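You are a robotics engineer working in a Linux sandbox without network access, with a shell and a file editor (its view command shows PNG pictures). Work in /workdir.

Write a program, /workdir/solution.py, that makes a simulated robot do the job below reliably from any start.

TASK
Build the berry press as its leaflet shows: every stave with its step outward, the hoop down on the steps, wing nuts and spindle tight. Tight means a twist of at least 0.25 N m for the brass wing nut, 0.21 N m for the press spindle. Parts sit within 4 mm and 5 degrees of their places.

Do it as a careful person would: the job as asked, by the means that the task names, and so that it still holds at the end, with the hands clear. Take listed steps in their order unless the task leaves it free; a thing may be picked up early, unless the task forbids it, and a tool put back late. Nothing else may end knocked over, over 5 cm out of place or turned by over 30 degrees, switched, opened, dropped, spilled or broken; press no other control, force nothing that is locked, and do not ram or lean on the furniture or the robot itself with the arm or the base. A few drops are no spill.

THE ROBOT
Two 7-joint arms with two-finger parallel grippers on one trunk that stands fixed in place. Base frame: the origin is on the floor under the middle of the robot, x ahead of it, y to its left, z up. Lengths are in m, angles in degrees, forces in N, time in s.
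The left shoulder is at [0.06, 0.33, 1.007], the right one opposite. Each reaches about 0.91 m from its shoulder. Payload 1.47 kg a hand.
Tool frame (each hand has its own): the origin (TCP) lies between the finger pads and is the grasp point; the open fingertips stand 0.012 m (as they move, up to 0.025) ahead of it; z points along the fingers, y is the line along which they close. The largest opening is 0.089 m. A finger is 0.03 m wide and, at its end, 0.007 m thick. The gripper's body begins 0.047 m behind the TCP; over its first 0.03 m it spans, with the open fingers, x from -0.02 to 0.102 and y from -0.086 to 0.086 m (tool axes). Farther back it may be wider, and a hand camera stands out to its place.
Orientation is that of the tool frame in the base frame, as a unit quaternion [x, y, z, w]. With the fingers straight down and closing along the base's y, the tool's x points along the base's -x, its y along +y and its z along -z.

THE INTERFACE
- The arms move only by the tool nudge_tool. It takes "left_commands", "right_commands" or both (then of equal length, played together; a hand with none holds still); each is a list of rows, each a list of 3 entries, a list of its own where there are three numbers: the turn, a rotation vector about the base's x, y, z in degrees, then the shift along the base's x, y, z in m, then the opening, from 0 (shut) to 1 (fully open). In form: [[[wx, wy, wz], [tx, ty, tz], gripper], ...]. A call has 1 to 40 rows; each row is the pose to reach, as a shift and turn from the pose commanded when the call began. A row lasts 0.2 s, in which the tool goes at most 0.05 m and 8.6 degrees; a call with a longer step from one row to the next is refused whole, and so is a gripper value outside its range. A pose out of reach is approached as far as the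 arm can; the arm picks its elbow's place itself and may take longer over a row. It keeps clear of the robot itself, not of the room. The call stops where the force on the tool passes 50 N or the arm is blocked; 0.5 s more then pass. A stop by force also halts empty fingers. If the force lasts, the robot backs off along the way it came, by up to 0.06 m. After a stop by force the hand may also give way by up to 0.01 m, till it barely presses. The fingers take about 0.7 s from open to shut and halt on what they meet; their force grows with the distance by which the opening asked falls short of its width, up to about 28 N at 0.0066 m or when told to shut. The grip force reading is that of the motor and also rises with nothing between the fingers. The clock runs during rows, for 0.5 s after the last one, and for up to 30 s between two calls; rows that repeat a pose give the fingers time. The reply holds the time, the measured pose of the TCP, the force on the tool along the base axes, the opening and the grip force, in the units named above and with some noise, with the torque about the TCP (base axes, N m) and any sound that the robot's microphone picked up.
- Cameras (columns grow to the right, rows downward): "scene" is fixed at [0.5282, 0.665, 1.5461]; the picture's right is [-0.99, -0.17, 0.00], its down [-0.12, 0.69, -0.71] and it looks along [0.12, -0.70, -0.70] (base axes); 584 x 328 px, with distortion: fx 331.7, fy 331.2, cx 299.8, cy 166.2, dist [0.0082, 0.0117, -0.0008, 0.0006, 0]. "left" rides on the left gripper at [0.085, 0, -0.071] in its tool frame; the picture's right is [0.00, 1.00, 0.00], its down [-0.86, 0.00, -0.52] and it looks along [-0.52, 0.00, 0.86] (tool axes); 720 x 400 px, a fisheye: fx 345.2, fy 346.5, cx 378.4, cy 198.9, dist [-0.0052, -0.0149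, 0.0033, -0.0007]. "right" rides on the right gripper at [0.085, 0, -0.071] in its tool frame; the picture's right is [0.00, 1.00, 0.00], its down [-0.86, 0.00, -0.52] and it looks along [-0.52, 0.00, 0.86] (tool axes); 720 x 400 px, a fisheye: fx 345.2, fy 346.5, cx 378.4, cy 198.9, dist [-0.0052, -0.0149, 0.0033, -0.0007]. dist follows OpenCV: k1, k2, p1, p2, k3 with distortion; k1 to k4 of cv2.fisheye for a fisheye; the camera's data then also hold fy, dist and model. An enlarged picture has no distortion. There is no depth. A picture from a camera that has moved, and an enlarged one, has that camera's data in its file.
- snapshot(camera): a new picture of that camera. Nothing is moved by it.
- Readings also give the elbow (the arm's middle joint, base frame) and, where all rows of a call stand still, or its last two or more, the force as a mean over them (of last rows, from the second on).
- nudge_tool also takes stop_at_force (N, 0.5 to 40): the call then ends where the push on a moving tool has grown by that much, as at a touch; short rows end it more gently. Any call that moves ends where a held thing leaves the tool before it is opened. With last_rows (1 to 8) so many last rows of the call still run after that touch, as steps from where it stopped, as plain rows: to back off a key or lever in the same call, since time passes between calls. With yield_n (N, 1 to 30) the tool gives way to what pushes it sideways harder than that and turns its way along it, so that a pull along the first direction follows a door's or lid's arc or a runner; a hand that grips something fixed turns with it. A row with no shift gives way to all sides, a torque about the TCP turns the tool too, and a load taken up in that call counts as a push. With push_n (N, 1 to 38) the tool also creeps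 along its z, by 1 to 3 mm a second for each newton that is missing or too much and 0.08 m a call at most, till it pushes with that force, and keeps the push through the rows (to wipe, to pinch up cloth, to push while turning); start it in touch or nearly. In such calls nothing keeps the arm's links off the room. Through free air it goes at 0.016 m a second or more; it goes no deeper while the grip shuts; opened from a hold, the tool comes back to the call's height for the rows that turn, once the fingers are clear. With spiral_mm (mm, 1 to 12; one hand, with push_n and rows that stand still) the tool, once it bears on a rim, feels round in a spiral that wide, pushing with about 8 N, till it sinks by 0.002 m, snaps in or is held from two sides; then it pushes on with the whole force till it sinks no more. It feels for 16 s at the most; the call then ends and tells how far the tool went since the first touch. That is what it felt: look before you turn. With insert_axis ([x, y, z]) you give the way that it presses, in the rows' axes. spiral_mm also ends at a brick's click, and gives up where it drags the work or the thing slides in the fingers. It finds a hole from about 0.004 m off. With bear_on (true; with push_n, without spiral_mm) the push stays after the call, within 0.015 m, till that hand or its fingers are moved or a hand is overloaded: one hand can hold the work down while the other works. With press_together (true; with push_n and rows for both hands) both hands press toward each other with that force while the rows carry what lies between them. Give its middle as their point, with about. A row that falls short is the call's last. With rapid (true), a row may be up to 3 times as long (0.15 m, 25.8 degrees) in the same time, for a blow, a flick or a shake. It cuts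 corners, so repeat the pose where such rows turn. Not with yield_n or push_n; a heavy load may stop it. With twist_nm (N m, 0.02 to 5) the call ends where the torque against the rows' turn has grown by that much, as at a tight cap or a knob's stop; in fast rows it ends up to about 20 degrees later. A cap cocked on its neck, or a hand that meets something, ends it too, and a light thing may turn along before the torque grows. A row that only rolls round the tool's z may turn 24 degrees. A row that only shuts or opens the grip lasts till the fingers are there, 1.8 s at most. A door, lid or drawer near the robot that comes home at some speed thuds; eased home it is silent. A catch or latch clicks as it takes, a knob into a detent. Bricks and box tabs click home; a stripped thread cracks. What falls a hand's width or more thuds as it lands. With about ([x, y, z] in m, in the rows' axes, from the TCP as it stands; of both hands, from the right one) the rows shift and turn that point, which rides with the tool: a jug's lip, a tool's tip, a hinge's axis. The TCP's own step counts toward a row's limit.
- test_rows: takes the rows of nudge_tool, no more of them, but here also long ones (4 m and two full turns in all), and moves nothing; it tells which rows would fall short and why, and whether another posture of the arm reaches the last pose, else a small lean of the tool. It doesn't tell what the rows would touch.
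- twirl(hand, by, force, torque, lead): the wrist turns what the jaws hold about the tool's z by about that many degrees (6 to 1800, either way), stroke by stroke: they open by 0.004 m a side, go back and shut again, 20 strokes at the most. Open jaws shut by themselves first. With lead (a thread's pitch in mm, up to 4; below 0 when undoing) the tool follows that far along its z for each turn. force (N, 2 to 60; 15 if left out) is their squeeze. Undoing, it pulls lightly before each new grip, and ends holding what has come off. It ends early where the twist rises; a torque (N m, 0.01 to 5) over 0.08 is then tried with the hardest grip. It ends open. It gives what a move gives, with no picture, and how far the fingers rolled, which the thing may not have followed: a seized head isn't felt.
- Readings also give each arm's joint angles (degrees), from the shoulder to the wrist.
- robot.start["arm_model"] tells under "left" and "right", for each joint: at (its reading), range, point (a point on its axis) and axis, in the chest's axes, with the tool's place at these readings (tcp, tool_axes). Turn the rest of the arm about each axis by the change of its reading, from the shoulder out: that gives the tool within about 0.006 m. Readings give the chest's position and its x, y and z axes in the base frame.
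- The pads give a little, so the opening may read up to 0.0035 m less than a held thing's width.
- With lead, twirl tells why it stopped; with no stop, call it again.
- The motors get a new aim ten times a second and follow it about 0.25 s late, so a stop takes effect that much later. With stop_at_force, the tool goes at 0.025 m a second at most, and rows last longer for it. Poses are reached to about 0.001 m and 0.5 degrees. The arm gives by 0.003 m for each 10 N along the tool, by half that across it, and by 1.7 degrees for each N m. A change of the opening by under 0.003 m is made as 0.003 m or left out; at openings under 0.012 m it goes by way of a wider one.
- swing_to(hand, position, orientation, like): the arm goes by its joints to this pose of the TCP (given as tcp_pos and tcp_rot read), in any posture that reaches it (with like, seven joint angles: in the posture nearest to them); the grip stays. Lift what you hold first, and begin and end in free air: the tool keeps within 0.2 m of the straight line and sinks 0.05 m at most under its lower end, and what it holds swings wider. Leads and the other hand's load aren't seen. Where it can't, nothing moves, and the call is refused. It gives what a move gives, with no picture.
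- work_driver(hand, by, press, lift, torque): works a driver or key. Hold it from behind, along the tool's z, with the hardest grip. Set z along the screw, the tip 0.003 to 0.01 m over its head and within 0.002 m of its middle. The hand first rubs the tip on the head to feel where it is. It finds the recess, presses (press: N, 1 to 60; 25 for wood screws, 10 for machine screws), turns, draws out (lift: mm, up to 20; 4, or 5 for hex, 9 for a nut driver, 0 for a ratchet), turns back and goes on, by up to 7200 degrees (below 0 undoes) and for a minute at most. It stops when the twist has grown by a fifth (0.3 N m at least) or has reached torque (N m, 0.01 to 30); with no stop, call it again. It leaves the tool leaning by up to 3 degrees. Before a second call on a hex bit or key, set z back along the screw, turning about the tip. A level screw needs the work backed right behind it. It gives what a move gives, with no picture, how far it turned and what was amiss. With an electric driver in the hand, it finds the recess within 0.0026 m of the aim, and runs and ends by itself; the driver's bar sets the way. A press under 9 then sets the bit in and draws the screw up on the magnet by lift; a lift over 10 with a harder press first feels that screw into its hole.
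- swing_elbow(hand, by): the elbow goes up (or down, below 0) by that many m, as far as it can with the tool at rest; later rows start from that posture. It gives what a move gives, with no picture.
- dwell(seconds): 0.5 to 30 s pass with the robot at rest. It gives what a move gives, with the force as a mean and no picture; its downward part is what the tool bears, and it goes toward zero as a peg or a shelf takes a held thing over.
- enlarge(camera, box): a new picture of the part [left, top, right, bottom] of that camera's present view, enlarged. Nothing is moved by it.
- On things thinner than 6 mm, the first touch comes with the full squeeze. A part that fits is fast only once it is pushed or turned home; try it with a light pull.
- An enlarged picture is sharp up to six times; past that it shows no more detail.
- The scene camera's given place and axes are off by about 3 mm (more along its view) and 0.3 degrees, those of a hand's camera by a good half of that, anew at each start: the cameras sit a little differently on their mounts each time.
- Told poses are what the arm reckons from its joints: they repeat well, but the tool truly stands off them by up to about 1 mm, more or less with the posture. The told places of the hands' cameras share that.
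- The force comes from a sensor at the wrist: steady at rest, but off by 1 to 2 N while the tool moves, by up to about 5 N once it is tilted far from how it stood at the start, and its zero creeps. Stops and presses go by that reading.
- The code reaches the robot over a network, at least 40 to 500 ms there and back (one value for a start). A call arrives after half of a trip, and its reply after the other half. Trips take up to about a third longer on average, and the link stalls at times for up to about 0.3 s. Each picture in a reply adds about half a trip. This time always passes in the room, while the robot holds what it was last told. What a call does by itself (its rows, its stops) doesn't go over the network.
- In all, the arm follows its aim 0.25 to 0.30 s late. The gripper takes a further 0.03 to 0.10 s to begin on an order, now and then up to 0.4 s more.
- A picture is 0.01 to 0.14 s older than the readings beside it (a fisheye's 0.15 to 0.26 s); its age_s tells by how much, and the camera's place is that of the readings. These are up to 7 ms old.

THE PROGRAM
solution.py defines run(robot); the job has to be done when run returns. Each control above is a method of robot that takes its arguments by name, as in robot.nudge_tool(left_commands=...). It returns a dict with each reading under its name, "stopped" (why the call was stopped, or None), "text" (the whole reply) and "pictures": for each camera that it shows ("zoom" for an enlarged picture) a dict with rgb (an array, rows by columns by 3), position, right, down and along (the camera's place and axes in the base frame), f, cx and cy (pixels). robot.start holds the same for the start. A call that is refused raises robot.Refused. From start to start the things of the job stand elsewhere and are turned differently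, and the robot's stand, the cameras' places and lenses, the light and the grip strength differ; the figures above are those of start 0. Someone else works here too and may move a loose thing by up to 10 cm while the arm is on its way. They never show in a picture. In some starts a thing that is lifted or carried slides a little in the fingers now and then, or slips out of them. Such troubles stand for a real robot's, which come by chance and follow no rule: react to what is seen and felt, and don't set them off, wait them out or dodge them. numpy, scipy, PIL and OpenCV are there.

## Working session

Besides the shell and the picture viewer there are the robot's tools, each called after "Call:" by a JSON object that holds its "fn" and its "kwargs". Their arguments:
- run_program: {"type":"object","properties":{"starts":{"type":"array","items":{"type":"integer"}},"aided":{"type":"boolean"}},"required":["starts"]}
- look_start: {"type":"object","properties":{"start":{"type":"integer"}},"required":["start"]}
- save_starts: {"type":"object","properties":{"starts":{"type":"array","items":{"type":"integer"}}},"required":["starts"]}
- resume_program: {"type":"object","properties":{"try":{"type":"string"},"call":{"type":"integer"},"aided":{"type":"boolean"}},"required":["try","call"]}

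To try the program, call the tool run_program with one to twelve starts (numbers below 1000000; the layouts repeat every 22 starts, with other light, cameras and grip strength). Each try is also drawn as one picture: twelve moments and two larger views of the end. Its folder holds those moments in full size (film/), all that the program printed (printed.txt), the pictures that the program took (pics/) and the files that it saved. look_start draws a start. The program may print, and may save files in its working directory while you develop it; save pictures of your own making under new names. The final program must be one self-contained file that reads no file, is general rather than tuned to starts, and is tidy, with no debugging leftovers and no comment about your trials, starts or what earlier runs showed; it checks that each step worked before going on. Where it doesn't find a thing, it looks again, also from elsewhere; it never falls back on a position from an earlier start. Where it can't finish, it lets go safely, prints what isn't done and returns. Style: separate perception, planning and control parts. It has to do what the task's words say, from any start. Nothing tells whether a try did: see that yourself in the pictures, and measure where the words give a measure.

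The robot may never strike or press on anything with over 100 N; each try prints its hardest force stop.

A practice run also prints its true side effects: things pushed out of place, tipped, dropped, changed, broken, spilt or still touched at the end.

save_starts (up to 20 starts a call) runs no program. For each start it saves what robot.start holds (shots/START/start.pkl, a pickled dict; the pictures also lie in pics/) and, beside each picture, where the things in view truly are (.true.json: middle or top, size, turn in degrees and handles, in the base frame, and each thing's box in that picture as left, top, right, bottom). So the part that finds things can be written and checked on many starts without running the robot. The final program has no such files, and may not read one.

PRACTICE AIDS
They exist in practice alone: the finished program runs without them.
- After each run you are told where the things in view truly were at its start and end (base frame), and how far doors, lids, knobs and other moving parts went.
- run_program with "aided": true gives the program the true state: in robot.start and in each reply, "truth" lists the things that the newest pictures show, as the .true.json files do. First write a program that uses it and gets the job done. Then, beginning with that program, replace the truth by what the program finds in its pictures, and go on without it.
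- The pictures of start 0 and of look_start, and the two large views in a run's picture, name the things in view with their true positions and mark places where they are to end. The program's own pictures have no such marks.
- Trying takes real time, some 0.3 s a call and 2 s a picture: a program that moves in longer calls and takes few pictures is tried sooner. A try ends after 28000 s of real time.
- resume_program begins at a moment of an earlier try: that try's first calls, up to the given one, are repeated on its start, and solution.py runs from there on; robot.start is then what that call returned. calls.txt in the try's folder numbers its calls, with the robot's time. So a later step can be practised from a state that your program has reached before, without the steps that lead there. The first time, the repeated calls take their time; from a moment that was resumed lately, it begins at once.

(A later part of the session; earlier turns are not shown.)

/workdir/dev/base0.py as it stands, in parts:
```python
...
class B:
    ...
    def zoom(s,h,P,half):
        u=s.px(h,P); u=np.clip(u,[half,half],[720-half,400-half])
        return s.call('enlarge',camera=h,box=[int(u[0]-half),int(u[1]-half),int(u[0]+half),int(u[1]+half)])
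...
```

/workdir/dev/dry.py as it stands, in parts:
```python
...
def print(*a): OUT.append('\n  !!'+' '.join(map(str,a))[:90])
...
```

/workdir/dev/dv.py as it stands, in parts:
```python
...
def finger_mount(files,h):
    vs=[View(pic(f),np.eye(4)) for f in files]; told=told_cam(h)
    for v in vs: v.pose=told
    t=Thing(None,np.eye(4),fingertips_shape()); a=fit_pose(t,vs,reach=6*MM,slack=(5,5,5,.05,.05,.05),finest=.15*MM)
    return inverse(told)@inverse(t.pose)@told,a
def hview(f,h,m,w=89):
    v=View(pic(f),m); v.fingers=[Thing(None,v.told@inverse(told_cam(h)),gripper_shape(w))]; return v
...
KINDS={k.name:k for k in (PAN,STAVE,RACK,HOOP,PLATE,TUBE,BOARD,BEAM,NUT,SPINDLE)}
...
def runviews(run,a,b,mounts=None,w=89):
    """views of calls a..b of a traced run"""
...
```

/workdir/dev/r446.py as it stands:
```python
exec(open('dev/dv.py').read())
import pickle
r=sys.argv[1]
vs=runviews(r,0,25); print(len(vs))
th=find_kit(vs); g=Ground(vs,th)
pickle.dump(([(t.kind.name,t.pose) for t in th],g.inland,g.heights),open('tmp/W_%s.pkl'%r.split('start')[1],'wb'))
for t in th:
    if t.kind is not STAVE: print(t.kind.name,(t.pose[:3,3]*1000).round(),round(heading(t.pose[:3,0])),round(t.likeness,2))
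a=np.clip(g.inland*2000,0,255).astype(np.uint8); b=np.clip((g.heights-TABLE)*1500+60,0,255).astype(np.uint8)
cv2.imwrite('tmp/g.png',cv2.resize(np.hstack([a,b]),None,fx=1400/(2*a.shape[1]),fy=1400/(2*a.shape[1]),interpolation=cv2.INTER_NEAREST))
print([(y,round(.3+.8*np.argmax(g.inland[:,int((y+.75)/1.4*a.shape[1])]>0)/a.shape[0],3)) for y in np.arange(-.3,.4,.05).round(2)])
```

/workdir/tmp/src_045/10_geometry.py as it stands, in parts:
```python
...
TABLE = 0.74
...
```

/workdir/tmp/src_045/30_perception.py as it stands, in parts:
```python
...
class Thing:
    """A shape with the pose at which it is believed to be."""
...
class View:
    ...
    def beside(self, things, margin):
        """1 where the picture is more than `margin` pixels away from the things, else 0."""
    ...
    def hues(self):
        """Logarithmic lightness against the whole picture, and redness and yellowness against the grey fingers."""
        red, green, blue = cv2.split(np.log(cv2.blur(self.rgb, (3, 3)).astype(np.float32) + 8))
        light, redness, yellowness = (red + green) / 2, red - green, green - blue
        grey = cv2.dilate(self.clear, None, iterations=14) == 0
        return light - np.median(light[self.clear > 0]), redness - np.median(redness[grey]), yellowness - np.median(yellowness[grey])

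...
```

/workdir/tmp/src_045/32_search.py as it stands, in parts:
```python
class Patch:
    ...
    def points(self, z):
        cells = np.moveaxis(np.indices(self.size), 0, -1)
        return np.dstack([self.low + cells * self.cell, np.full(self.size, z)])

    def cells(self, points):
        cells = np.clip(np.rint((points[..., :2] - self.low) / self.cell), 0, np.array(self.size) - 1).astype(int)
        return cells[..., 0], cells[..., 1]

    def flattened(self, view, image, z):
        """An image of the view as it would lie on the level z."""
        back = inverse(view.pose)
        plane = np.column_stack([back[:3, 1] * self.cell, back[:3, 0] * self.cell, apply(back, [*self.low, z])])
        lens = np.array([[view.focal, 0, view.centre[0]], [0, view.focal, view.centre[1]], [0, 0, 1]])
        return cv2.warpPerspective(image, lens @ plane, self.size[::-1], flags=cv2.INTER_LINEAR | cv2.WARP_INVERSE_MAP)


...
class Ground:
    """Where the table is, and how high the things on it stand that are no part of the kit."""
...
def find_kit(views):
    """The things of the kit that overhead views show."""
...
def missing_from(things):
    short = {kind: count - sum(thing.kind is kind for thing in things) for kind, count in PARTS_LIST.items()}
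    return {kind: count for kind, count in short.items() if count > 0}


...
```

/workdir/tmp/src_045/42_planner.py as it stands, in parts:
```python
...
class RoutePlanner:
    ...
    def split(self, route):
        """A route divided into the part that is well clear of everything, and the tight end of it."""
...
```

```bash
cd /workdir && sed -n 63,77p dev/dv.py; python - <<'EOF'
s=open('dev/r446.py').read()
s=s.replace("vs=runviews(r,0,25); print(len(vs))","""fs=sorted(glob.glob(f'runs/{r}/kept/*zoom.png')); H=['left']*4+['right']*4
M={'left':finger_mount(fs[:4],'left')[0],'right':finger_mount(fs[4:8],'right')[0]}
vs=[hview(f,h,M[h]) for f,h in zip(fs,H)]""")
open('dev/r446.py','w').write(s)
EOF
OMP_NUM_THREADS=1 python dev/r446.py 046_start446 && OMP_NUM_THREADS=1 python dev/dry.py 446
```

```text
def finger_mount(files,h):
    vs=[View(pic(f),np.eye(4)) for f in files]; told=told_cam(h)
    for v in vs: v.pose=told
    t=Thing(None,np.eye(4),fingertips_shape()); a=fit_pose(t,vs,reach=6*MM,slack=(5,5,5,.05,.05,.05),finest=.15*MM)
    return inverse(told)@inverse(t.pose)@told,a
def hview(f,h,m,w=89):
    v=View(pic(f),m); v.fingers=[Thing(None,v.told@inverse(told_cam(h)),gripper_shape(w))]; return v
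def survey_views(run):
    fs=sorted(glob.glob(f'/workdir/runs/{run}/pics/*zoom.png'))
    groups={'left':fs[0:4:2],'right':fs[1:4:2]} if run<'010' else {'left':fs[:3],'right':fs[3:6]}
    vs=[]
    for h,g in groups.items():
        m,a=finger_mount(g,h); vs+=[hview(f,h,m) for f in g]
    return vs
SURVEYS=[r.split('/')[-1] for r in sorted(glob.glob('/workdir/runs/009*')+glob.glob('/workdir/runs/01[012]*')) if len(glob.glob(r+'/pics/*zoom.png'))>=4]
pan [740. 101. 740.] -90 0.7
hoop [808. 350. 739.] 3 0.83
plate [ 763. -126.  746.] 2 0.59
beam [572.  90. 740.] 86 0.73
rack [597. 378. 741.] 177 0.75
rack [ 587. -124.  740.] 178 0.53
board [ 684. -258.  748.] 1 0.65
tube [ 725. -257.  753.] 2 0.72
tube [ 669. -258.  752.] 3 0.7
spindle [ 741. -339.  759.] 135 0.55
wing nut [ 593. -330.  744.] 138 0.79
wing nut [ 628. -253.  751.] 90 0.56
[(np.float64(-0.3), np.float64(0.556)), (np.float64(-0.25), np.float64(0.556)), (np.float64(-0.2), np.float64(0.556)), (np.float64(-0.15), np.float64(0.556)), (np.float64(-0.1), np.float64(0.556)), (np.float64(-0.05), np.float64(0.556)), (np.float64(-0.0), np.float64(0.556)), (np.float64(0.05), np.float64(0.556)), (np.float64(0.1), np.float64(0.556)), (np.float64(0.15), np.float64(0.556)), (np.float64(0.2), np.float64(0.556)), (np.float64(0.25), np.float64(0.556)), (np.float64(0.3), np.float64(0.556)), (np.float64(0.35), np.float64(0.556))]
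L446 79s pan(661, 58, -83) rod673 pan:R5.1/23>23/r20,8 sta:L5.5/8>8/r5,3 swing F-sta:R1.5/0>0/r5,20 F-sta:R2.5/22>23/r5,20 F-sta:R0.6/0>0/r20,20 
  !!FAILED a step did not come off stave 12
```

```bash
cd /workdir && python - <<'EOF'
import cv2,glob,numpy as np
fs=sorted(glob.glob('runs/046_start446/kept/*zoom.png'))[:8]
ims=[cv2.resize(cv2.imread(f),(350,350),interpolation=cv2.INTER_AREA) for f in fs]
g=cv2.imread('tmp/g.png'); g=cv2.resize(g,(1400,g.shape[0]))
cv2.imwrite('tmp/m2.png',np.vstack([np.hstack(ims[:4]),np.hstack(ims[4:]),g]))
EOF
```

```text
(no output)
```

View /workdir/tmp/m2.png

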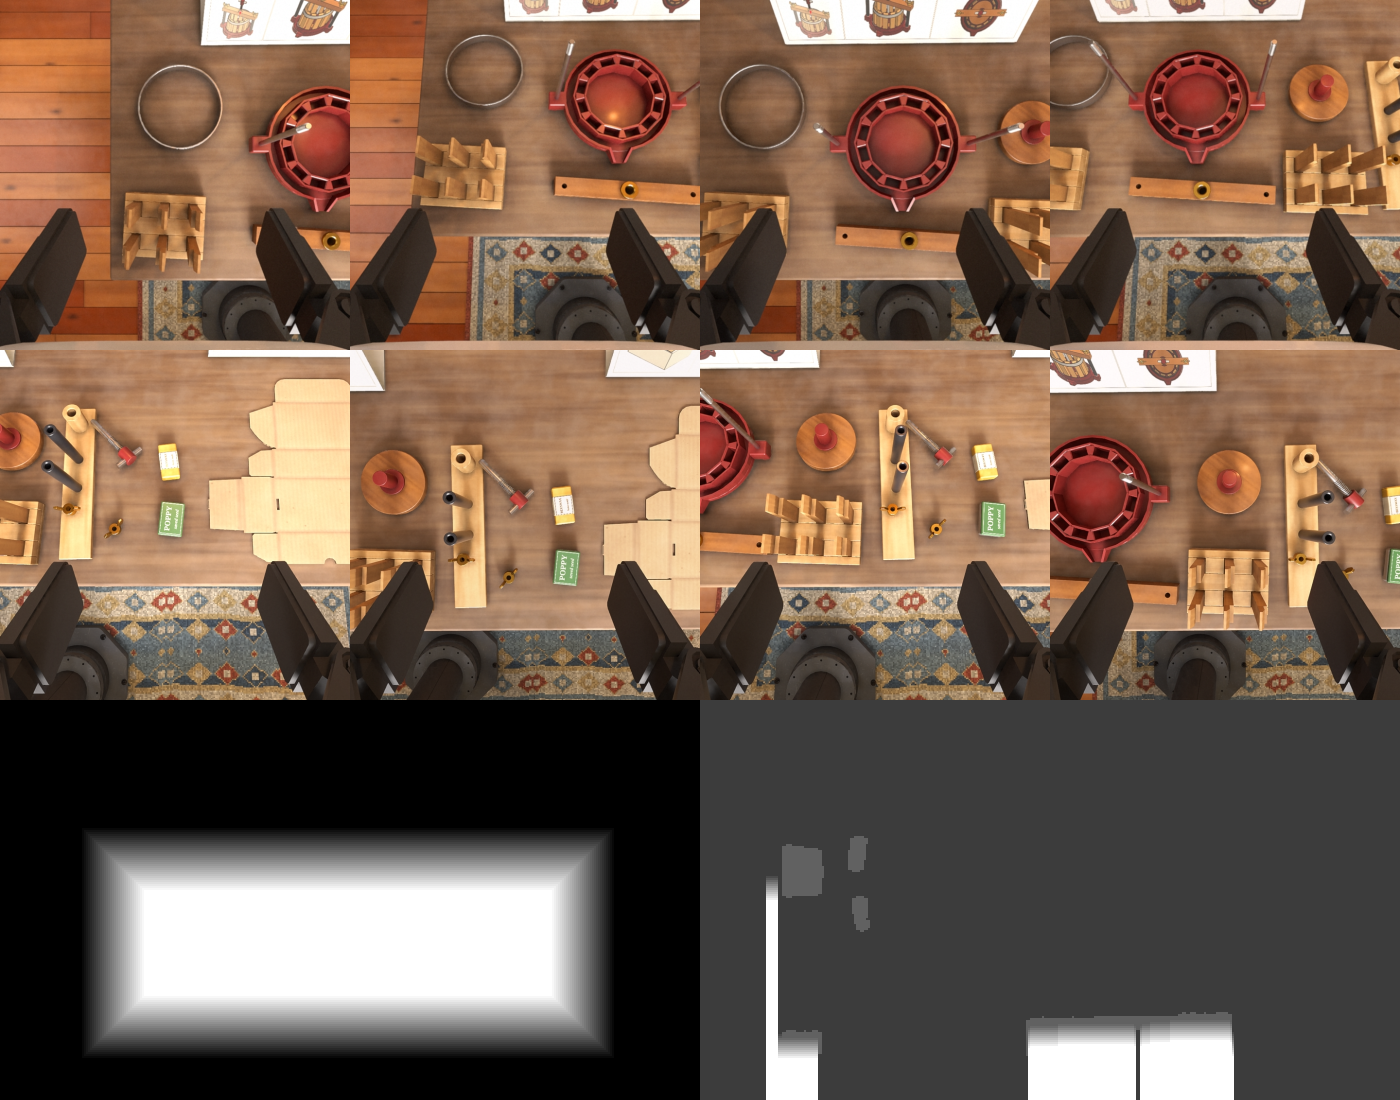

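```bash
cd /workdir && for d in runs/04[56]*; do [ -d $d/kept ] || { mkdir -p $d/kept; cp $d/pics/*zoom.* $d/kept/; }; done; df -h . | tail -1; for d in runs/*; do n=$(ls $d/kept/*zoom.png 2>/dev/null | wc -l); m=$(ls $d/pics/*zoom.png 2>/dev/null | wc -l); f=$(ls $d/kept/*zoom.png $d/pics/*zoom.png 2>/dev/null | head -1); [ $((n+m)) -ge 8 ] && echo -n "${d##*/}:$n/$m/$(basename $f | cut -c1-3) " | sed 's/_start/s/'; done; echo; sed -n 24,108p src/30_perception.py; sed -n 83,91p dev/dv.py
```

```text
/dev/vda        252G   30G   52G  37% /
026s103:13/13/005 026s110:13/13/005 026s76:13/13/005 026s86:16/16/005 027s104:125/125/005 027s108:130/130/005 027s125:136/136/005 027s132:138/138/005 027s154:128/128/005 027s89:156/156/005 027s90:137/137/005 027s91:134/134/005 027s99:134/134/005 028s111:133/133/005 028s112:131/131/005 028s114:125/125/005 028s115:117/117/005 028s116:130/130/005 028s117:131/131/005 028s118:160/160/005 028s119:133/133/005 028s120:128/128/005 029s115:84/84/312 030s133:135/135/005 030s134:243/243/005 030s137:145/145/005 030s138:132/132/005 030s140:126/126/005 030s141:12/12/005 030s144:128/128/005 030s145:209/209/005 030s146:141/141/005 031s156:136/136/005 031s163:137/137/005 031s167:130/130/005 031s170:134/134/005 031s171:143/143/005 031s172:132/132/005 031s173:135/135/005 031s174:135/135/005 031s175:128/128/005 032s176:166/166/005 032s177:141/141/005 032s179:132/132/005 032s180:141/141/005 032s181:134/134/005 032s182:139/139/005 032s183:135/135/005 032s184:174/174/005 032s186:142/142/005 033s187:173/173/005 033s188:132/132/005 033s190:134/134/005 033s191:147/147/005 033s193:139/139/005 033s198:140/140/005 033s206:136/136/005 033s220:138/138/005 033s242:132/132/005 034s264:0/142/005 034s265:0/137/005 034s266:0/138/005 034s267:0/134/005 034s268:0/149/005 034s269:0/141/005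 034s270:0/133/005 034s271:0/130/005 035s272:0/130/005 035s273:0/135/005 035s274:0/131/005 035s275:0/128/005 035s276:0/128/005 035s277:0/135/005 035s278:0/136/005 036s275:139/139/005 036s279:157/157/005 036s280:133/133/005 036s281:128/128/005 036s282:134/134/005 036s283:135/135/005 036s284:134/134/005 036s285:138/138/005 036s286:162/162/005 037s287:141/141/005 037s301:138/138/005 037s302:138/138/005 037s307:143/143/005 037s308:140/140/005 037s323:151/151/005 037s330:139/139/005 037s345:154/154/005 037s352:146/146/005 039s400:0/130/005 039s401:0/141/005 039s402:0/130/005 039s403:0/140/005 039s404:0/168/005 039s405:0/135/005 039s406:0/132/005 039s407:0/145/005 040s323:138/138/005 040s404:132/132/005 042s404:0/14/400 043s1:225/225/005 043s12:223/223/005 043s16:156/156/005 043s19:160/160/005 043s4:177/177/005 043s9:209/209/005 044s12:359/359/005 044s16:258/258/005 044s19:262/262/005 044s4:463/463/005 044s7:281/281/005 044s9:258/258/005 045s440:149/149/005 045s441:139/139/005 045s442:130/130/005 045s443:139/139/005 045s448:145/145/005 045s452:132/132/005 045s453:140/140/005 045s454:130/130/005 045s456:140/140/005 046s444:139/139/005 046s445:139/139/005 046s446:125/125/005 046s447:132/132/005 046s449:138/138/005 046s450:160/160/005 046s451:145/145/005 046s455:146/146/005 046s457:136/136/005 
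class View:
    """An enlarged (undistorted) picture. `mount` corrects the told camera pose; `fingers` hide part of it."""

    def __init__(self, picture, mount, fingers=()):
        self.rgb = picture["rgb"]
        self.told = frame(picture["position"], picture["down"], picture["along"])
        self.pose = self.told @ mount
        self.focal = picture["f"]
        self.centre = np.array([picture["cx"], picture["cy"]]) - 0.5
        self.fingers = list(fingers)
        smooth = cv2.GaussianBlur(self.rgb.astype(np.float32), (0, 0), 0.8)
        self.tone = np.log(smooth + 0.25 * smooth.mean() + 1)

    @property
    def eye(self):
        return self.pose[:3, 3]

    def clear(self):
        """1 where the picture is not taken up by the fingers, else 0."""
        return self.beside(self.fingers, 4)

    def beside(self, things, margin):
        """1 where the picture is more than `margin` pixels away from the things, else 0."""
        mask = np.ones(self.rgb.shape[:2], np.uint8)
        for thing in things:
            for solid in thing.shape.solids:
                corners = apply(thing.pose, solid.corners)
                if ((corners - self.eye) @ self.pose[:3, 2]).min() > 10 * MM:
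                    cv2.fillConvexPoly(mask, cv2.convexHull(self.project(corners).astype(np.int32)), 0)
        return cv2.erode(mask, None, iterations=margin)

    def hues(self):
        """Logarithmic lightness against the whole picture, and redness and yellowness against the grey fingers."""
        red, green, blue = cv2.split(np.log(cv2.blur(self.rgb, (3, 3)).astype(np.float32) + 8))
        light, redness, yellowness = (red + green) / 2, red - green, green - blue
        grey = cv2.dilate(self.clear, None, iterations=14) == 0
        return light - np.median(light[self.clear > 0]), redness - np.median(redness[grey]), yellowness - np.median(yellowness[grey])

    def colours(self):
        """For each colour of the kit, how much each pixel looks like it, in per cent."""
        light, redness, yellowness = self.hues()
        brass = ramp(yellowness - redness, 0.25, 0.45) * ramp(redness, -0.22, -0.14)
        shares = {"red": ramp(redness - yellowness, 0.06, 0.2), "brass": brass,
                  "wood": ramp(yellowness, 0.08, 0.16) * ramp(redness + yellowness, 0.24, 0.34) * (1 - brass) * ramp(light, -0.9, -0.5),
                  "pale": ramp(light, 0.12, 0.28) * ramp(yellowness, 0.1, 0.18),
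                  "steel": ramp(np.abs(redness + 0.05) + np.abs(yellowness + 0.04), 0.29, 0.15) * ramp(light, -0.6, -0.1),
                  "black": ramp(light, -0.1, -0.45) * ramp(np.abs(redness - yellowness), 0.3, 0.15)}
        return {colour: (100 * share).astype(np.uint8) for colour, share in shares.items()}

    def project(self, points):
        local = apply(inverse(self.pose), points)
        return local[..., :2] / np.maximum(local[..., 2:], 1e-3) * self.focal + self.centre

    def covers(self, pixels, border=4):
        return ((pixels >= border) & (pixels < np.array(self.rgb.shape[1::-1]) - border)).all(-1)

    def things_toward(self, points, things, margin):
        """Those of the things that may come within a margin of the lines of sight to the points."""
        middles, radii = np.reshape([thing.middle for thing in things], (-1, 3)), np.array([thing.shape.radius for thing in things])
        return itertools.compress(things, in_line(middles, radii + margin, points, self.eye).any(1))

    def hidden(self, points, things, margin=0.7 * MM):
        hidden = np.zeros(len(points), bool)
        for thing in self.things_toward(points, things, margin):
            back = inverse(thing.pose)
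            hidden |= thing.shape.hides(apply(back, points), apply(back, self.eye), margin)
        return hidden

    def edges_of(self, thing, others):
        """Indices of the thing's edge points that this picture shows."""
        index = thing.shape.outline(apply(inverse(thing.pose), self.eye))
        points = apply(thing.pose, thing.shape.points[index])
        end_on = np.abs((unit(points - self.eye) * (thing.shape.tangents[index] @ thing.pose[:3, :3].T)).sum(1)) > 0.985
        others = [other for other in [*others, *self.fingers] if other is not thing]
        return index[self.covers(self.project(points)) & ~end_on & ~self.hidden(points, others)]

    def trace(self, thing, index):
        """The pixels of some edge points of a thing, and the directions in which the edges run there."""
        points = apply(thing.pose, thing.shape.points[index])
        pixels = self.project(points)
        return pixels, unit(self.project(points + MM * thing.shape.tangents[index] @ thing.pose[:3, :3].T) - pixels)


def world(run):
    import pickle
    th,inl,h=pickle.load(open(f'/workdir/tmp/w_{run}.pkl','rb')); g=Ground.__new__(Ground); g.inland,g.heights=inl,h
    return [Thing(KINDS[n],p) for n,p in th],g
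ARMS=[Arm('left',[0,0,1.007]),Arm('right',[0,0,1.007])]
def state(run,n):
    import pickle
    th,inl,h,hs=pickle.load(open(sorted(glob.glob(f'/workdir/runs/{run}*/s{n:03d}.pkl'))[0],'rb')); g=Ground.__new__(Ground); g.inland,g.heights=inl.astype(float),h
    return [Thing(KINDS[x[0]],x[1]) for x in th],g,hs
```

```bash
cd /workdir && mkdir -p tmp/K && cat > dev/corpus.py <<'EOF'
"""cache of all surveys: python dev/corpus.py 0|1"""
exec(open('/workdir/dev/dv.py').read())
import pickle,os
def survey_files(d):
    fs=sorted(glob.glob(d+'/kept/*zoom.png')) or sorted(glob.glob(d+'/pics/*zoom.png'))
    fs=sorted(fs,key=lambda f:int(os.path.basename(f).split('_')[0]))
    return fs[:8] if len(fs)>=8 and os.path.basename(fs[0]).startswith('005') else None
H=['left']*4+['right']*4
def load(name,views=True):
    fs,M,th=pickle.load(open(f'/workdir/tmp/K/{name}.pkl','rb'))
    return [hview(f,h,M[h]) for f,h in zip(fs,H)] if views else None,[Thing(KINDS[n],p) for n,p in th]
def names(): return sorted((os.path.basename(f)[:-4] for f in glob.glob('/workdir/tmp/K/*.pkl')),key=lambda n:(int(n.split('start')[1])%22,n))
if __name__=='__main__' and 'corpus' in sys.argv[0]:
    seen=set(); todo=[]
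    for d in sorted(glob.glob('/workdir/runs/*'),reverse=True):
        s=d.split('start')[1]
        if survey_files(d) and s not in seen: seen.add(s); todo.append(d)
    for d in todo[int(sys.argv[1])::2]:
        name=d.split('/')[-1]; out=f'/workdir/tmp/K/{name}.pkl'
        if os.path.exists(out): continue
        fs=survey_files(d); ss=sorted(glob.glob(d+'/s0[012]*.pkl'))
        if '/pics/' in fs[0]:
            os.system(f'mkdir -p {d}/kept; cp {d}/pics/*zoom.* {d}/kept/'); fs=survey_files(d)
        if ss:
            st=pickle.load(open(ss[0],'rb')); th=[x[:2] for x in st[0]]; M=dict(zip(('left','right'),[h[0] for h in st[3]]))
        else:
            M={'left':finger_mount(fs[:4],'left')[0],'right':finger_mount(fs[4:8],'right')[0]}
            T=find_kit([hview(f,h,M[h]) for f,h in zip(fs,H)]); th=[(t.kind.name,t.pose) for t in T]
            if missing_from(T): print(name,'MISSING',[k.name for k in missing_from(T)],flush=True)
        pickle.dump((fs,M,th),open(out,'wb'))
EOF
export OMP_NUM_THREADS=1; (python dev/corpus.py 0 > tmp/c0.txt 2>&1 & python dev/corpus.py 1 > tmp/c1.txt 2>&1; wait); cat tmp/c0.txt tmp/c1.txt; ls tmp/K | wc -l
```

```text
Still running in the background as job /tmp/bash_jobs.1000/c879077f249e (pid 17642).
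```

View /workdir/tmp/m.png

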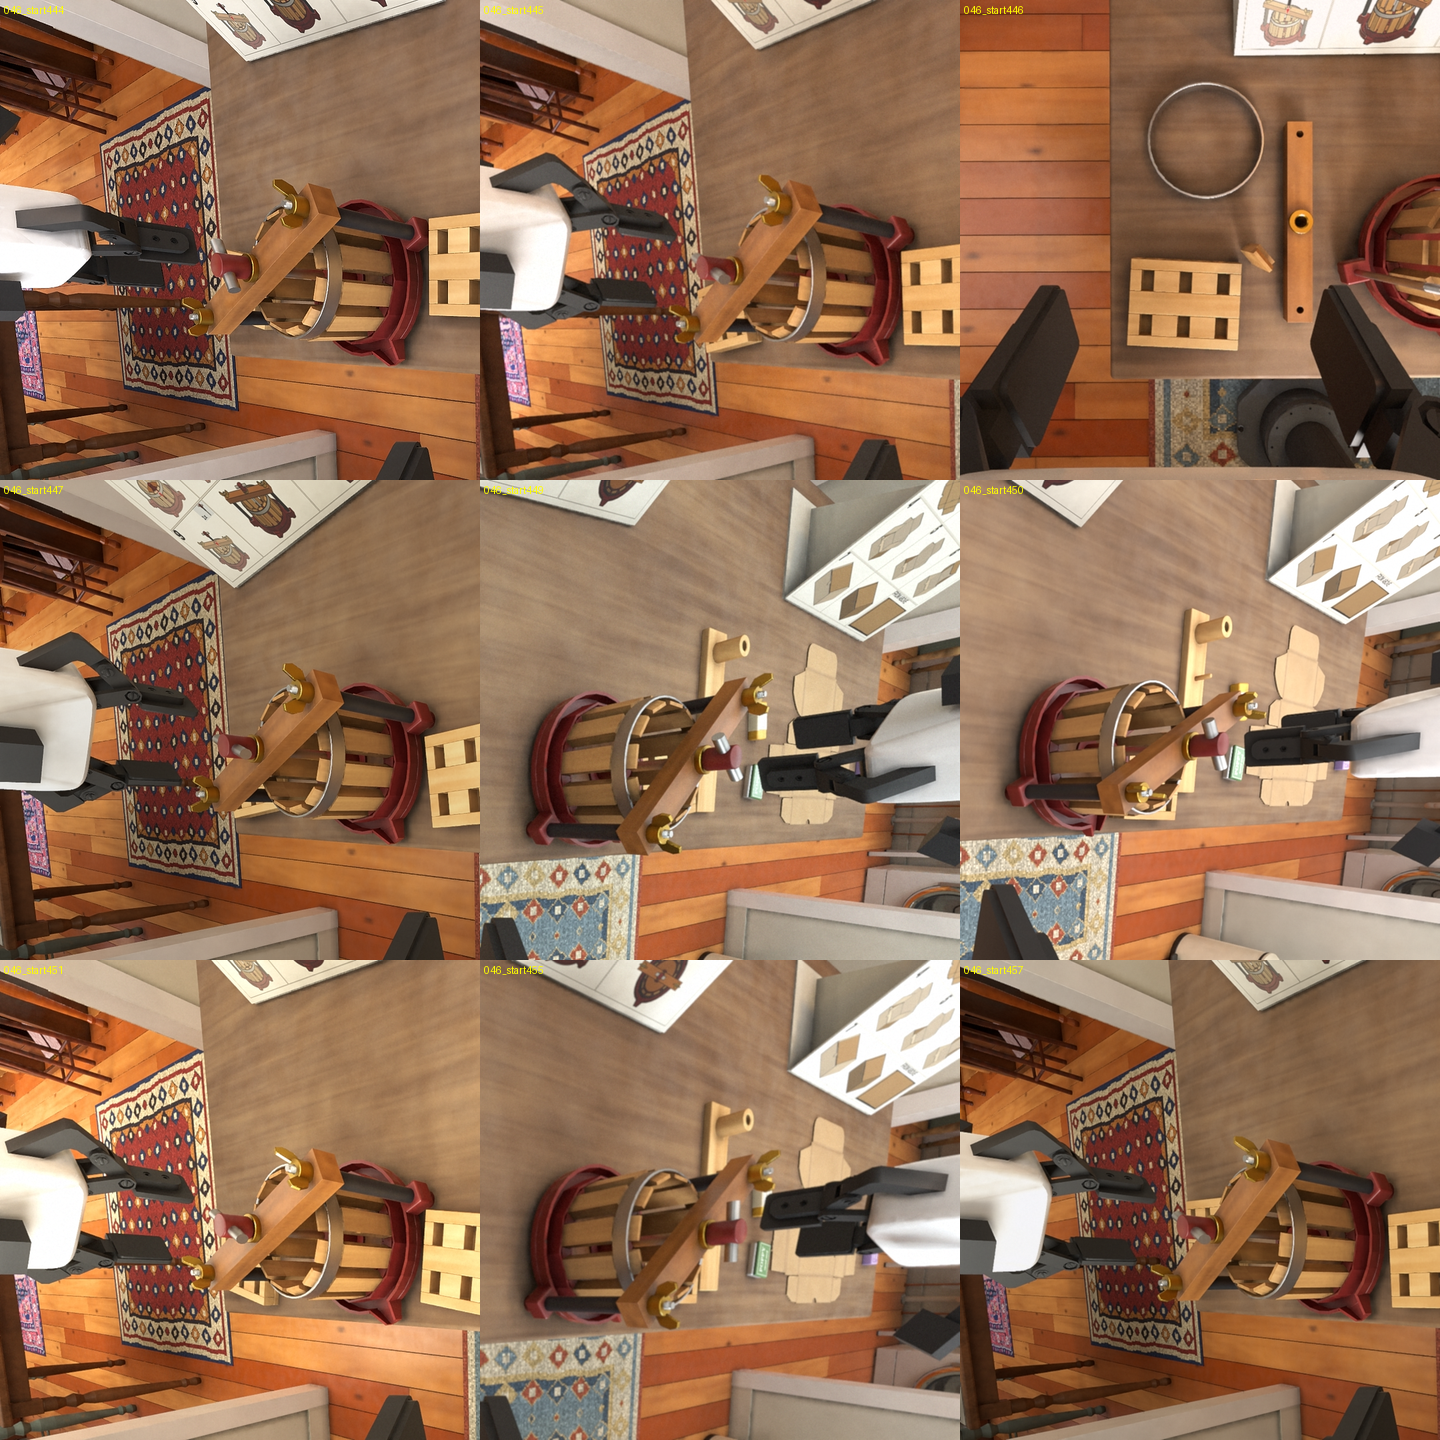

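```bash
cd /workdir && cat /tmp/bash_jobs.1000/c879077f249e/stdout; cat > dev/gr.py <<'EOF'
"""ground estimates over the corpus: python dev/gr.py 0|1"""
import sys; ARGS=sys.argv[1:]; sys.argv=['x']
exec(open('/workdir/dev/corpus.py').read())
os.makedirs('tmp/G',exist_ok=True)
P=Ground.PATCH.points(0)
for n in names()[int(ARGS[0])::2]:
    vs,th=load(n); g=Ground(vs,th); T=g.inland>0
    def near(y): c=T[:,int((y+.75)/.004)]; return int(300+4*np.argmax(c))
    row=T[int((.7-.3)/.004)]; ys=P[0,:,1][row]
    pickle.dump((g.inland,g.heights),open(f'tmp/G/{n}.pkl','wb'))
    print('L%02d'%(int(n.split('start')[1])%22),n.split('start')[1],near(-.4),near(.3),int(ys.max()*1000),int(ys.min()*1000),int(P[T][:,0].max()*1000),'clut',(abs(g.heights-TABLE-.025)<1e-4).sum(),'tall',((g.heights>TABLE+.03)&(P[...,0]<.88)).sum(),flush=True)
EOF
cat > dev/gr.sh <<'EOF'
export OMP_NUM_THREADS=1; cd /workdir; (python dev/gr.py 0 > tmp/c0.txt 2>&1 & python dev/gr.py 1 > tmp/c1.txt 2>&1; wait)
cat tmp/c0.txt tmp/c1.txt | sort | awk '{if($1!=l){printf "\n%s ",$1; l=$1}; printf "| %s: %s/%s %s c%s t%s ",$2,$3,$4,$5,$9,$11}'
EOF
bash dev/gr.sh
```

```text
123

L00 | 110: 492/496 378 c2502 t0 | 132: 496/492 370 c2483 t0 | 154: 496/496 374 c2559 t0 | 176: 488/492 378 c2534 t0 | 198: 492/492 374 c2456 t0 | 220: 496/496 374 c2601 t0 | 242: 492/492 374 c2518 t0 | 264: 496/496 374 c2556 t0 | 286: 496/496 374 c2575 t0 | 308: 496/496 374 c2520 t0 | 330: 492/492 374 c2506 t0 | 352: 492/496 378 c2567 t0 | 440: 496/496 374 c1327 t0 
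L01 | 1: 496/492 374 c2519 t0 | 111: 492/492 374 c2442 t0 | 133: 492/492 374 c2548 t0 | 177: 492/492 374 c2496 t0 | 265: 496/492 374 c2469 t0 | 287: 492/492 374 c2505 t0 | 441: 496/492 378 c2559 t0 | 89: 492/492 374 c2617 t0 
L02 | 112: 496/496 425 c3758 t0 | 134: 492/492 425 c3714 t0 | 156: 488/492 425 c3666 t0 | 266: 492/492 421 c3679 t0 | 442: 488/492 425 c3654 t0 | 90: 492/492 421 c3509 t0 
L03 | 179: 496/492 425 c3701 t0 | 267: 492/488 425 c3748 t0 | 443: 492/492 421 c3710 t0 | 91: 492/492 421 c3720 t0 
L04 | 114: 492/492 474 c4900 t0 | 180: 492/492 474 c4868 t0 | 268: 492/492 474 c4877 t0 | 4: 496/496 474 c4838 t0 | 400: 496/496 474 c4813 t0 | 444: 492/492 474 c4754 t0 
L05 | 115: 496/496 474 c4845 t0 | 137: 496/500 478 c4795 t0 | 181: 496/496 474 c4832 t0 | 269: 496/496 474 c4885 t0 | 401: 496/500 478 c4820 t0 | 445: 496/496 474 c4869 t0 
L06 | 116: 492/492 474 c4851 t0 | 138: 496/496 474 c4903 t0 | 182: 496/496 474 c2463 t0 | 270: 492/496 478 c4934 t0 | 402: 492/492 474 c4830 t0 | 446: 556/556 474 c1241 t330 
L07 | 117: 496/496 474 c4808 t0 | 183: 492/492 474 c4805 t0 | 271: 492/492 474 c4787 t0 | 403: 492/492 474 c4834 t0 | 447: 492/492 474 c4831 t0 | 7: 496/496 470 c4885 t0 
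L08 | 118: 496/496 474 c4832 t0 | 140: 496/496 474 c4863 t0 | 184: 492/496 474 c4772 t0 | 206: 492/492 474 c4856 t0 | 272: 496/496 474 c4852 t0 | 404: 492/492 474 c4794 t0 | 448: 496/496 474 c4897 t0 
L09 | 119: 492/492 374 c2541 t0 | 141: 496/500 374 c2515 t0 | 163: 536/540 374 c2563 t0 | 273: 492/496 374 c2523 t0 | 405: 492/492 374 c2529 t0 | 449: 496/500 378 c2460 t0 | 9: 496/500 378 c2569 t0 
L10 | 120: 496/492 378 c2551 t0 | 186: 496/492 374 c2335 t0 | 274: 496/492 374 c2528 t0 | 406: 496/492 374 c2464 t0 | 450: 492/492 374 c2504 t0 | 76: 496/492 374 c2498 t0 
L11 | 187: 492/496 474 c4785 t0 | 275: 492/488 474 c4797 t0 | 407: 496/496 474 c4910 t0 | 451: 496/496 474 c4894 t0 | 99: 492/492 474 c4830 t0 
L12 | 12: 492/492 421 c3668 t0 | 144: 492/492 425 c3694 t0 | 188: 492/492 425 c3771 t0 | 276: 496/496 425 c3722 t0 | 452: 496/496 425 c3810 t0 
L13 | 145: 496/496 474 c4926 t0 | 167: 492/492 474 c4898 t0 | 277: 492/492 474 c4887 t0 | 453: 492/492 474 c4884 t0 
L14 | 146: 496/496 374 c2508 t0 | 190: 492/492 374 c2513 t0 | 278: 492/492 374 c2478 t0 | 454: 488/488 374 c2471 t0 
L15 | 103: 492/492 374 c2530 t0 | 125: 492/492 374 c2565 t0 | 191: 496/492 374 c2502 t0 | 279: 492/492 374 c2556 t0 | 301: 492/492 374 c2530 t0 | 323: 492/492 378 c2559 t0 | 345: 492/492 378 c2513 t0 | 455: 492/492 374 c2642 t0 
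L16 | 104: 492/496 330 c967 t0 | 16: 492/492 330 c947 t0 | 170: 496/496 326 c857 t0 | 280: 492/492 326 c885 t0 | 302: 492/492 330 c896 t0 | 456: 492/492 326 c885 t0 
L17 | 171: 496/496 474 c845 t385 | 193: 492/492 474 c4826 t0 | 281: 496/496 474 c4836 t0 | 457: 492/492 474 c4853 t0 
L18 | 172: 496/496 474 c4930 t0 | 282: 492/492 474 c4908 t0 
L19 | 173: 492/492 374 c2522 t0 | 19: 492/492 374 c2470 t0 | 283: 492/492 374 c2485 t0 
L20 | 108: 492/492 474 c4844 t0 | 174: 496/496 474 c4963 t0 | 284: 496/496 478 c4917 t0 | 86: 496/500 478 c4904 t0 
L21 | 175: 492/492 374 c1751 t1980 | 285: 492/492 374 c2520 t0 | 307: 492/492 374 c2565 t0 
```

```bash
cd /workdir && cat > tmp/g2.py <<'EOF'
import sys; ARGS=sys.argv[1:]; sys.argv=['x']
exec(open('/workdir/dev/corpus.py').read())
PT=Ground.PATCH; P=PT.points(0); rows=[]
for s in ARGS:
    n=next(n for n in names() if n.endswith('start'+s)); vs,things=load(n)
    kit=np.zeros(PT.size,np.uint8)
    for t in things: kit[PT.cells(t.middle)]=1
    kit=cv2.fillConvexPoly(np.zeros(PT.size,np.uint8),cv2.convexHull(cv2.findNonZero(kit)),1)>0
    A=[];C=[]
    for view in vs:
        vis=PT.flattened(view,view.clear*view.beside(things,9),TABLE)>0
        h=PT.flattened(view,cv2.blur(cv2.merge(view.hues()),(5,5)),TABLE); h=h-np.median(h[vis&kit],0); h[~vis]=np.nan; A.append(h)
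        c=PT.flattened(view,view.rgb,TABLE).astype(float); c[~vis]=np.nan; C.append(c)
    import warnings; warnings.simplefilter('ignore')
    M=np.nanmedian(A,0); c=np.nan_to_num(np.nanmean(C,0)).astype(np.uint8)[...,::-1]
    f=lambda a,k:cv2.applyColorMap(np.clip(np.nan_to_num(a)*k+128,0,255).astype(np.uint8),cv2.COLORMAP_JET)
    rows.append(np.hstack([c,f(M[...,0],160),f(M[...,1],500),f(M[...,2],500)]))
    def at(x0,x1,y0,y1): return np.nanpercentile(M[(P[...,0]>x0)&(P[...,0]<x1)&(P[...,1]>y0)&(P[...,1]<y1)],[10,50,90],axis=0).T.round(2).tolist()
    print(s,'strip',at(.5,.53,-.4,.3),'rug',at(.42,.48,-.4,.2),'card',at(.6,.75,-.72,-.68),'leaf',at(.97,1.03,-.05,.1))
cv2.imwrite('tmp/m2.png',np.vstack(rows))
EOF
python tmp/g2.py 446 163 171 175 440 456
```

```text
446 strip [[0.13, 0.2, 0.26], [-0.07, -0.05, -0.04], [-0.07, -0.04, -0.02]] rug [[-0.61, -0.19, 0.13], [-0.25, -0.18, -0.12], [-0.22, -0.14, -0.05]] card [[0.5, 0.51, 0.52], [-0.21, -0.2, -0.17], [-0.04, -0.03, -0.02]] leaf [[0.04, 0.47, 0.71], [-0.29, -0.15, 0.04], [-0.29, -0.21, 0.02]]
163 strip [[0.07, 0.14, 0.2], [-0.03, -0.02, -0.01], [-0.03, -0.02, 0.0]] rug [[-0.59, -0.09, 0.25], [-0.24, -0.17, -0.1], [-0.2, -0.11, -0.02]] card [[0.32, 0.51, 0.53], [-0.08, -0.07, -0.06], [0.01, 0.02, 0.03]] leaf [[0.24, 0.74, 0.82], [-0.23, -0.21, -0.04], [-0.2, -0.18, -0.05]]
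171 strip [[0.04, 0.12, 0.19], [-0.05, -0.04, -0.02], [-0.04, -0.02, -0.0]] rug [[-0.52, -0.1, 0.17], [-0.25, -0.18, -0.12], [-0.2, -0.13, -0.03]] card [[0.53, 0.54, 0.55], [-0.2, -0.18, -0.16], [-0.03, -0.03, -0.02]] leaf [[-0.01, 0.36, 0.6], [-0.26, -0.24, -0.02], [-0.29, -0.26, -0.04]]
175 strip [[-0.11, 0.03, 0.12], [-0.02, -0.01, 0.0], [-0.03, -0.01, 0.0]] rug [[-0.61, -0.17, 0.1], [-0.22, -0.15, -0.09], [-0.19, -0.1, -0.01]] card [[0.18, 0.33, 0.33], [-0.22, -0.22, -0.19], [-0.11, -0.09, -0.05]] leaf [[0.01, 0.41, 0.57], [-0.22, -0.19, -0.02], [-0.16, -0.14, -0.02]]
440 strip [[-0.07, 0.05, 0.2], [-0.04, -0.01, 0.0], [-0.03, -0.01, 0.0]] rug [[-0.61, -0.17, 0.13], [-0.23, -0.16, -0.09], [-0.19, -0.1, 0.01]] card [[0.39, 0.55, 0.56], [-0.1, -0.1, -0.09], [-0.0, 0.01, 0.02]] leaf [[0.11, 0.64, 0.66], [-0.23, -0.22, -0.11], [-0.24, -0.23, -0.14]]
456 strip [[-0.08, 0.03, 0.08], [-0.02, -0.0, 0.01], [-0.03, -0.01, 0.0]] rug [[-0.53, -0.12, 0.18], [-0.22, -0.17, -0.1], [-0.2, -0.11, -0.01]] card [[0.05, 0.37, 0.42], [-0.07, -0.06, -0.0], [-0.02, 0.01, 0.02]] leaf [[0.09, 0.41, 0.66], [-0.22, -0.19, -0.05], [-0.19, -0.18, -0.03]]
```

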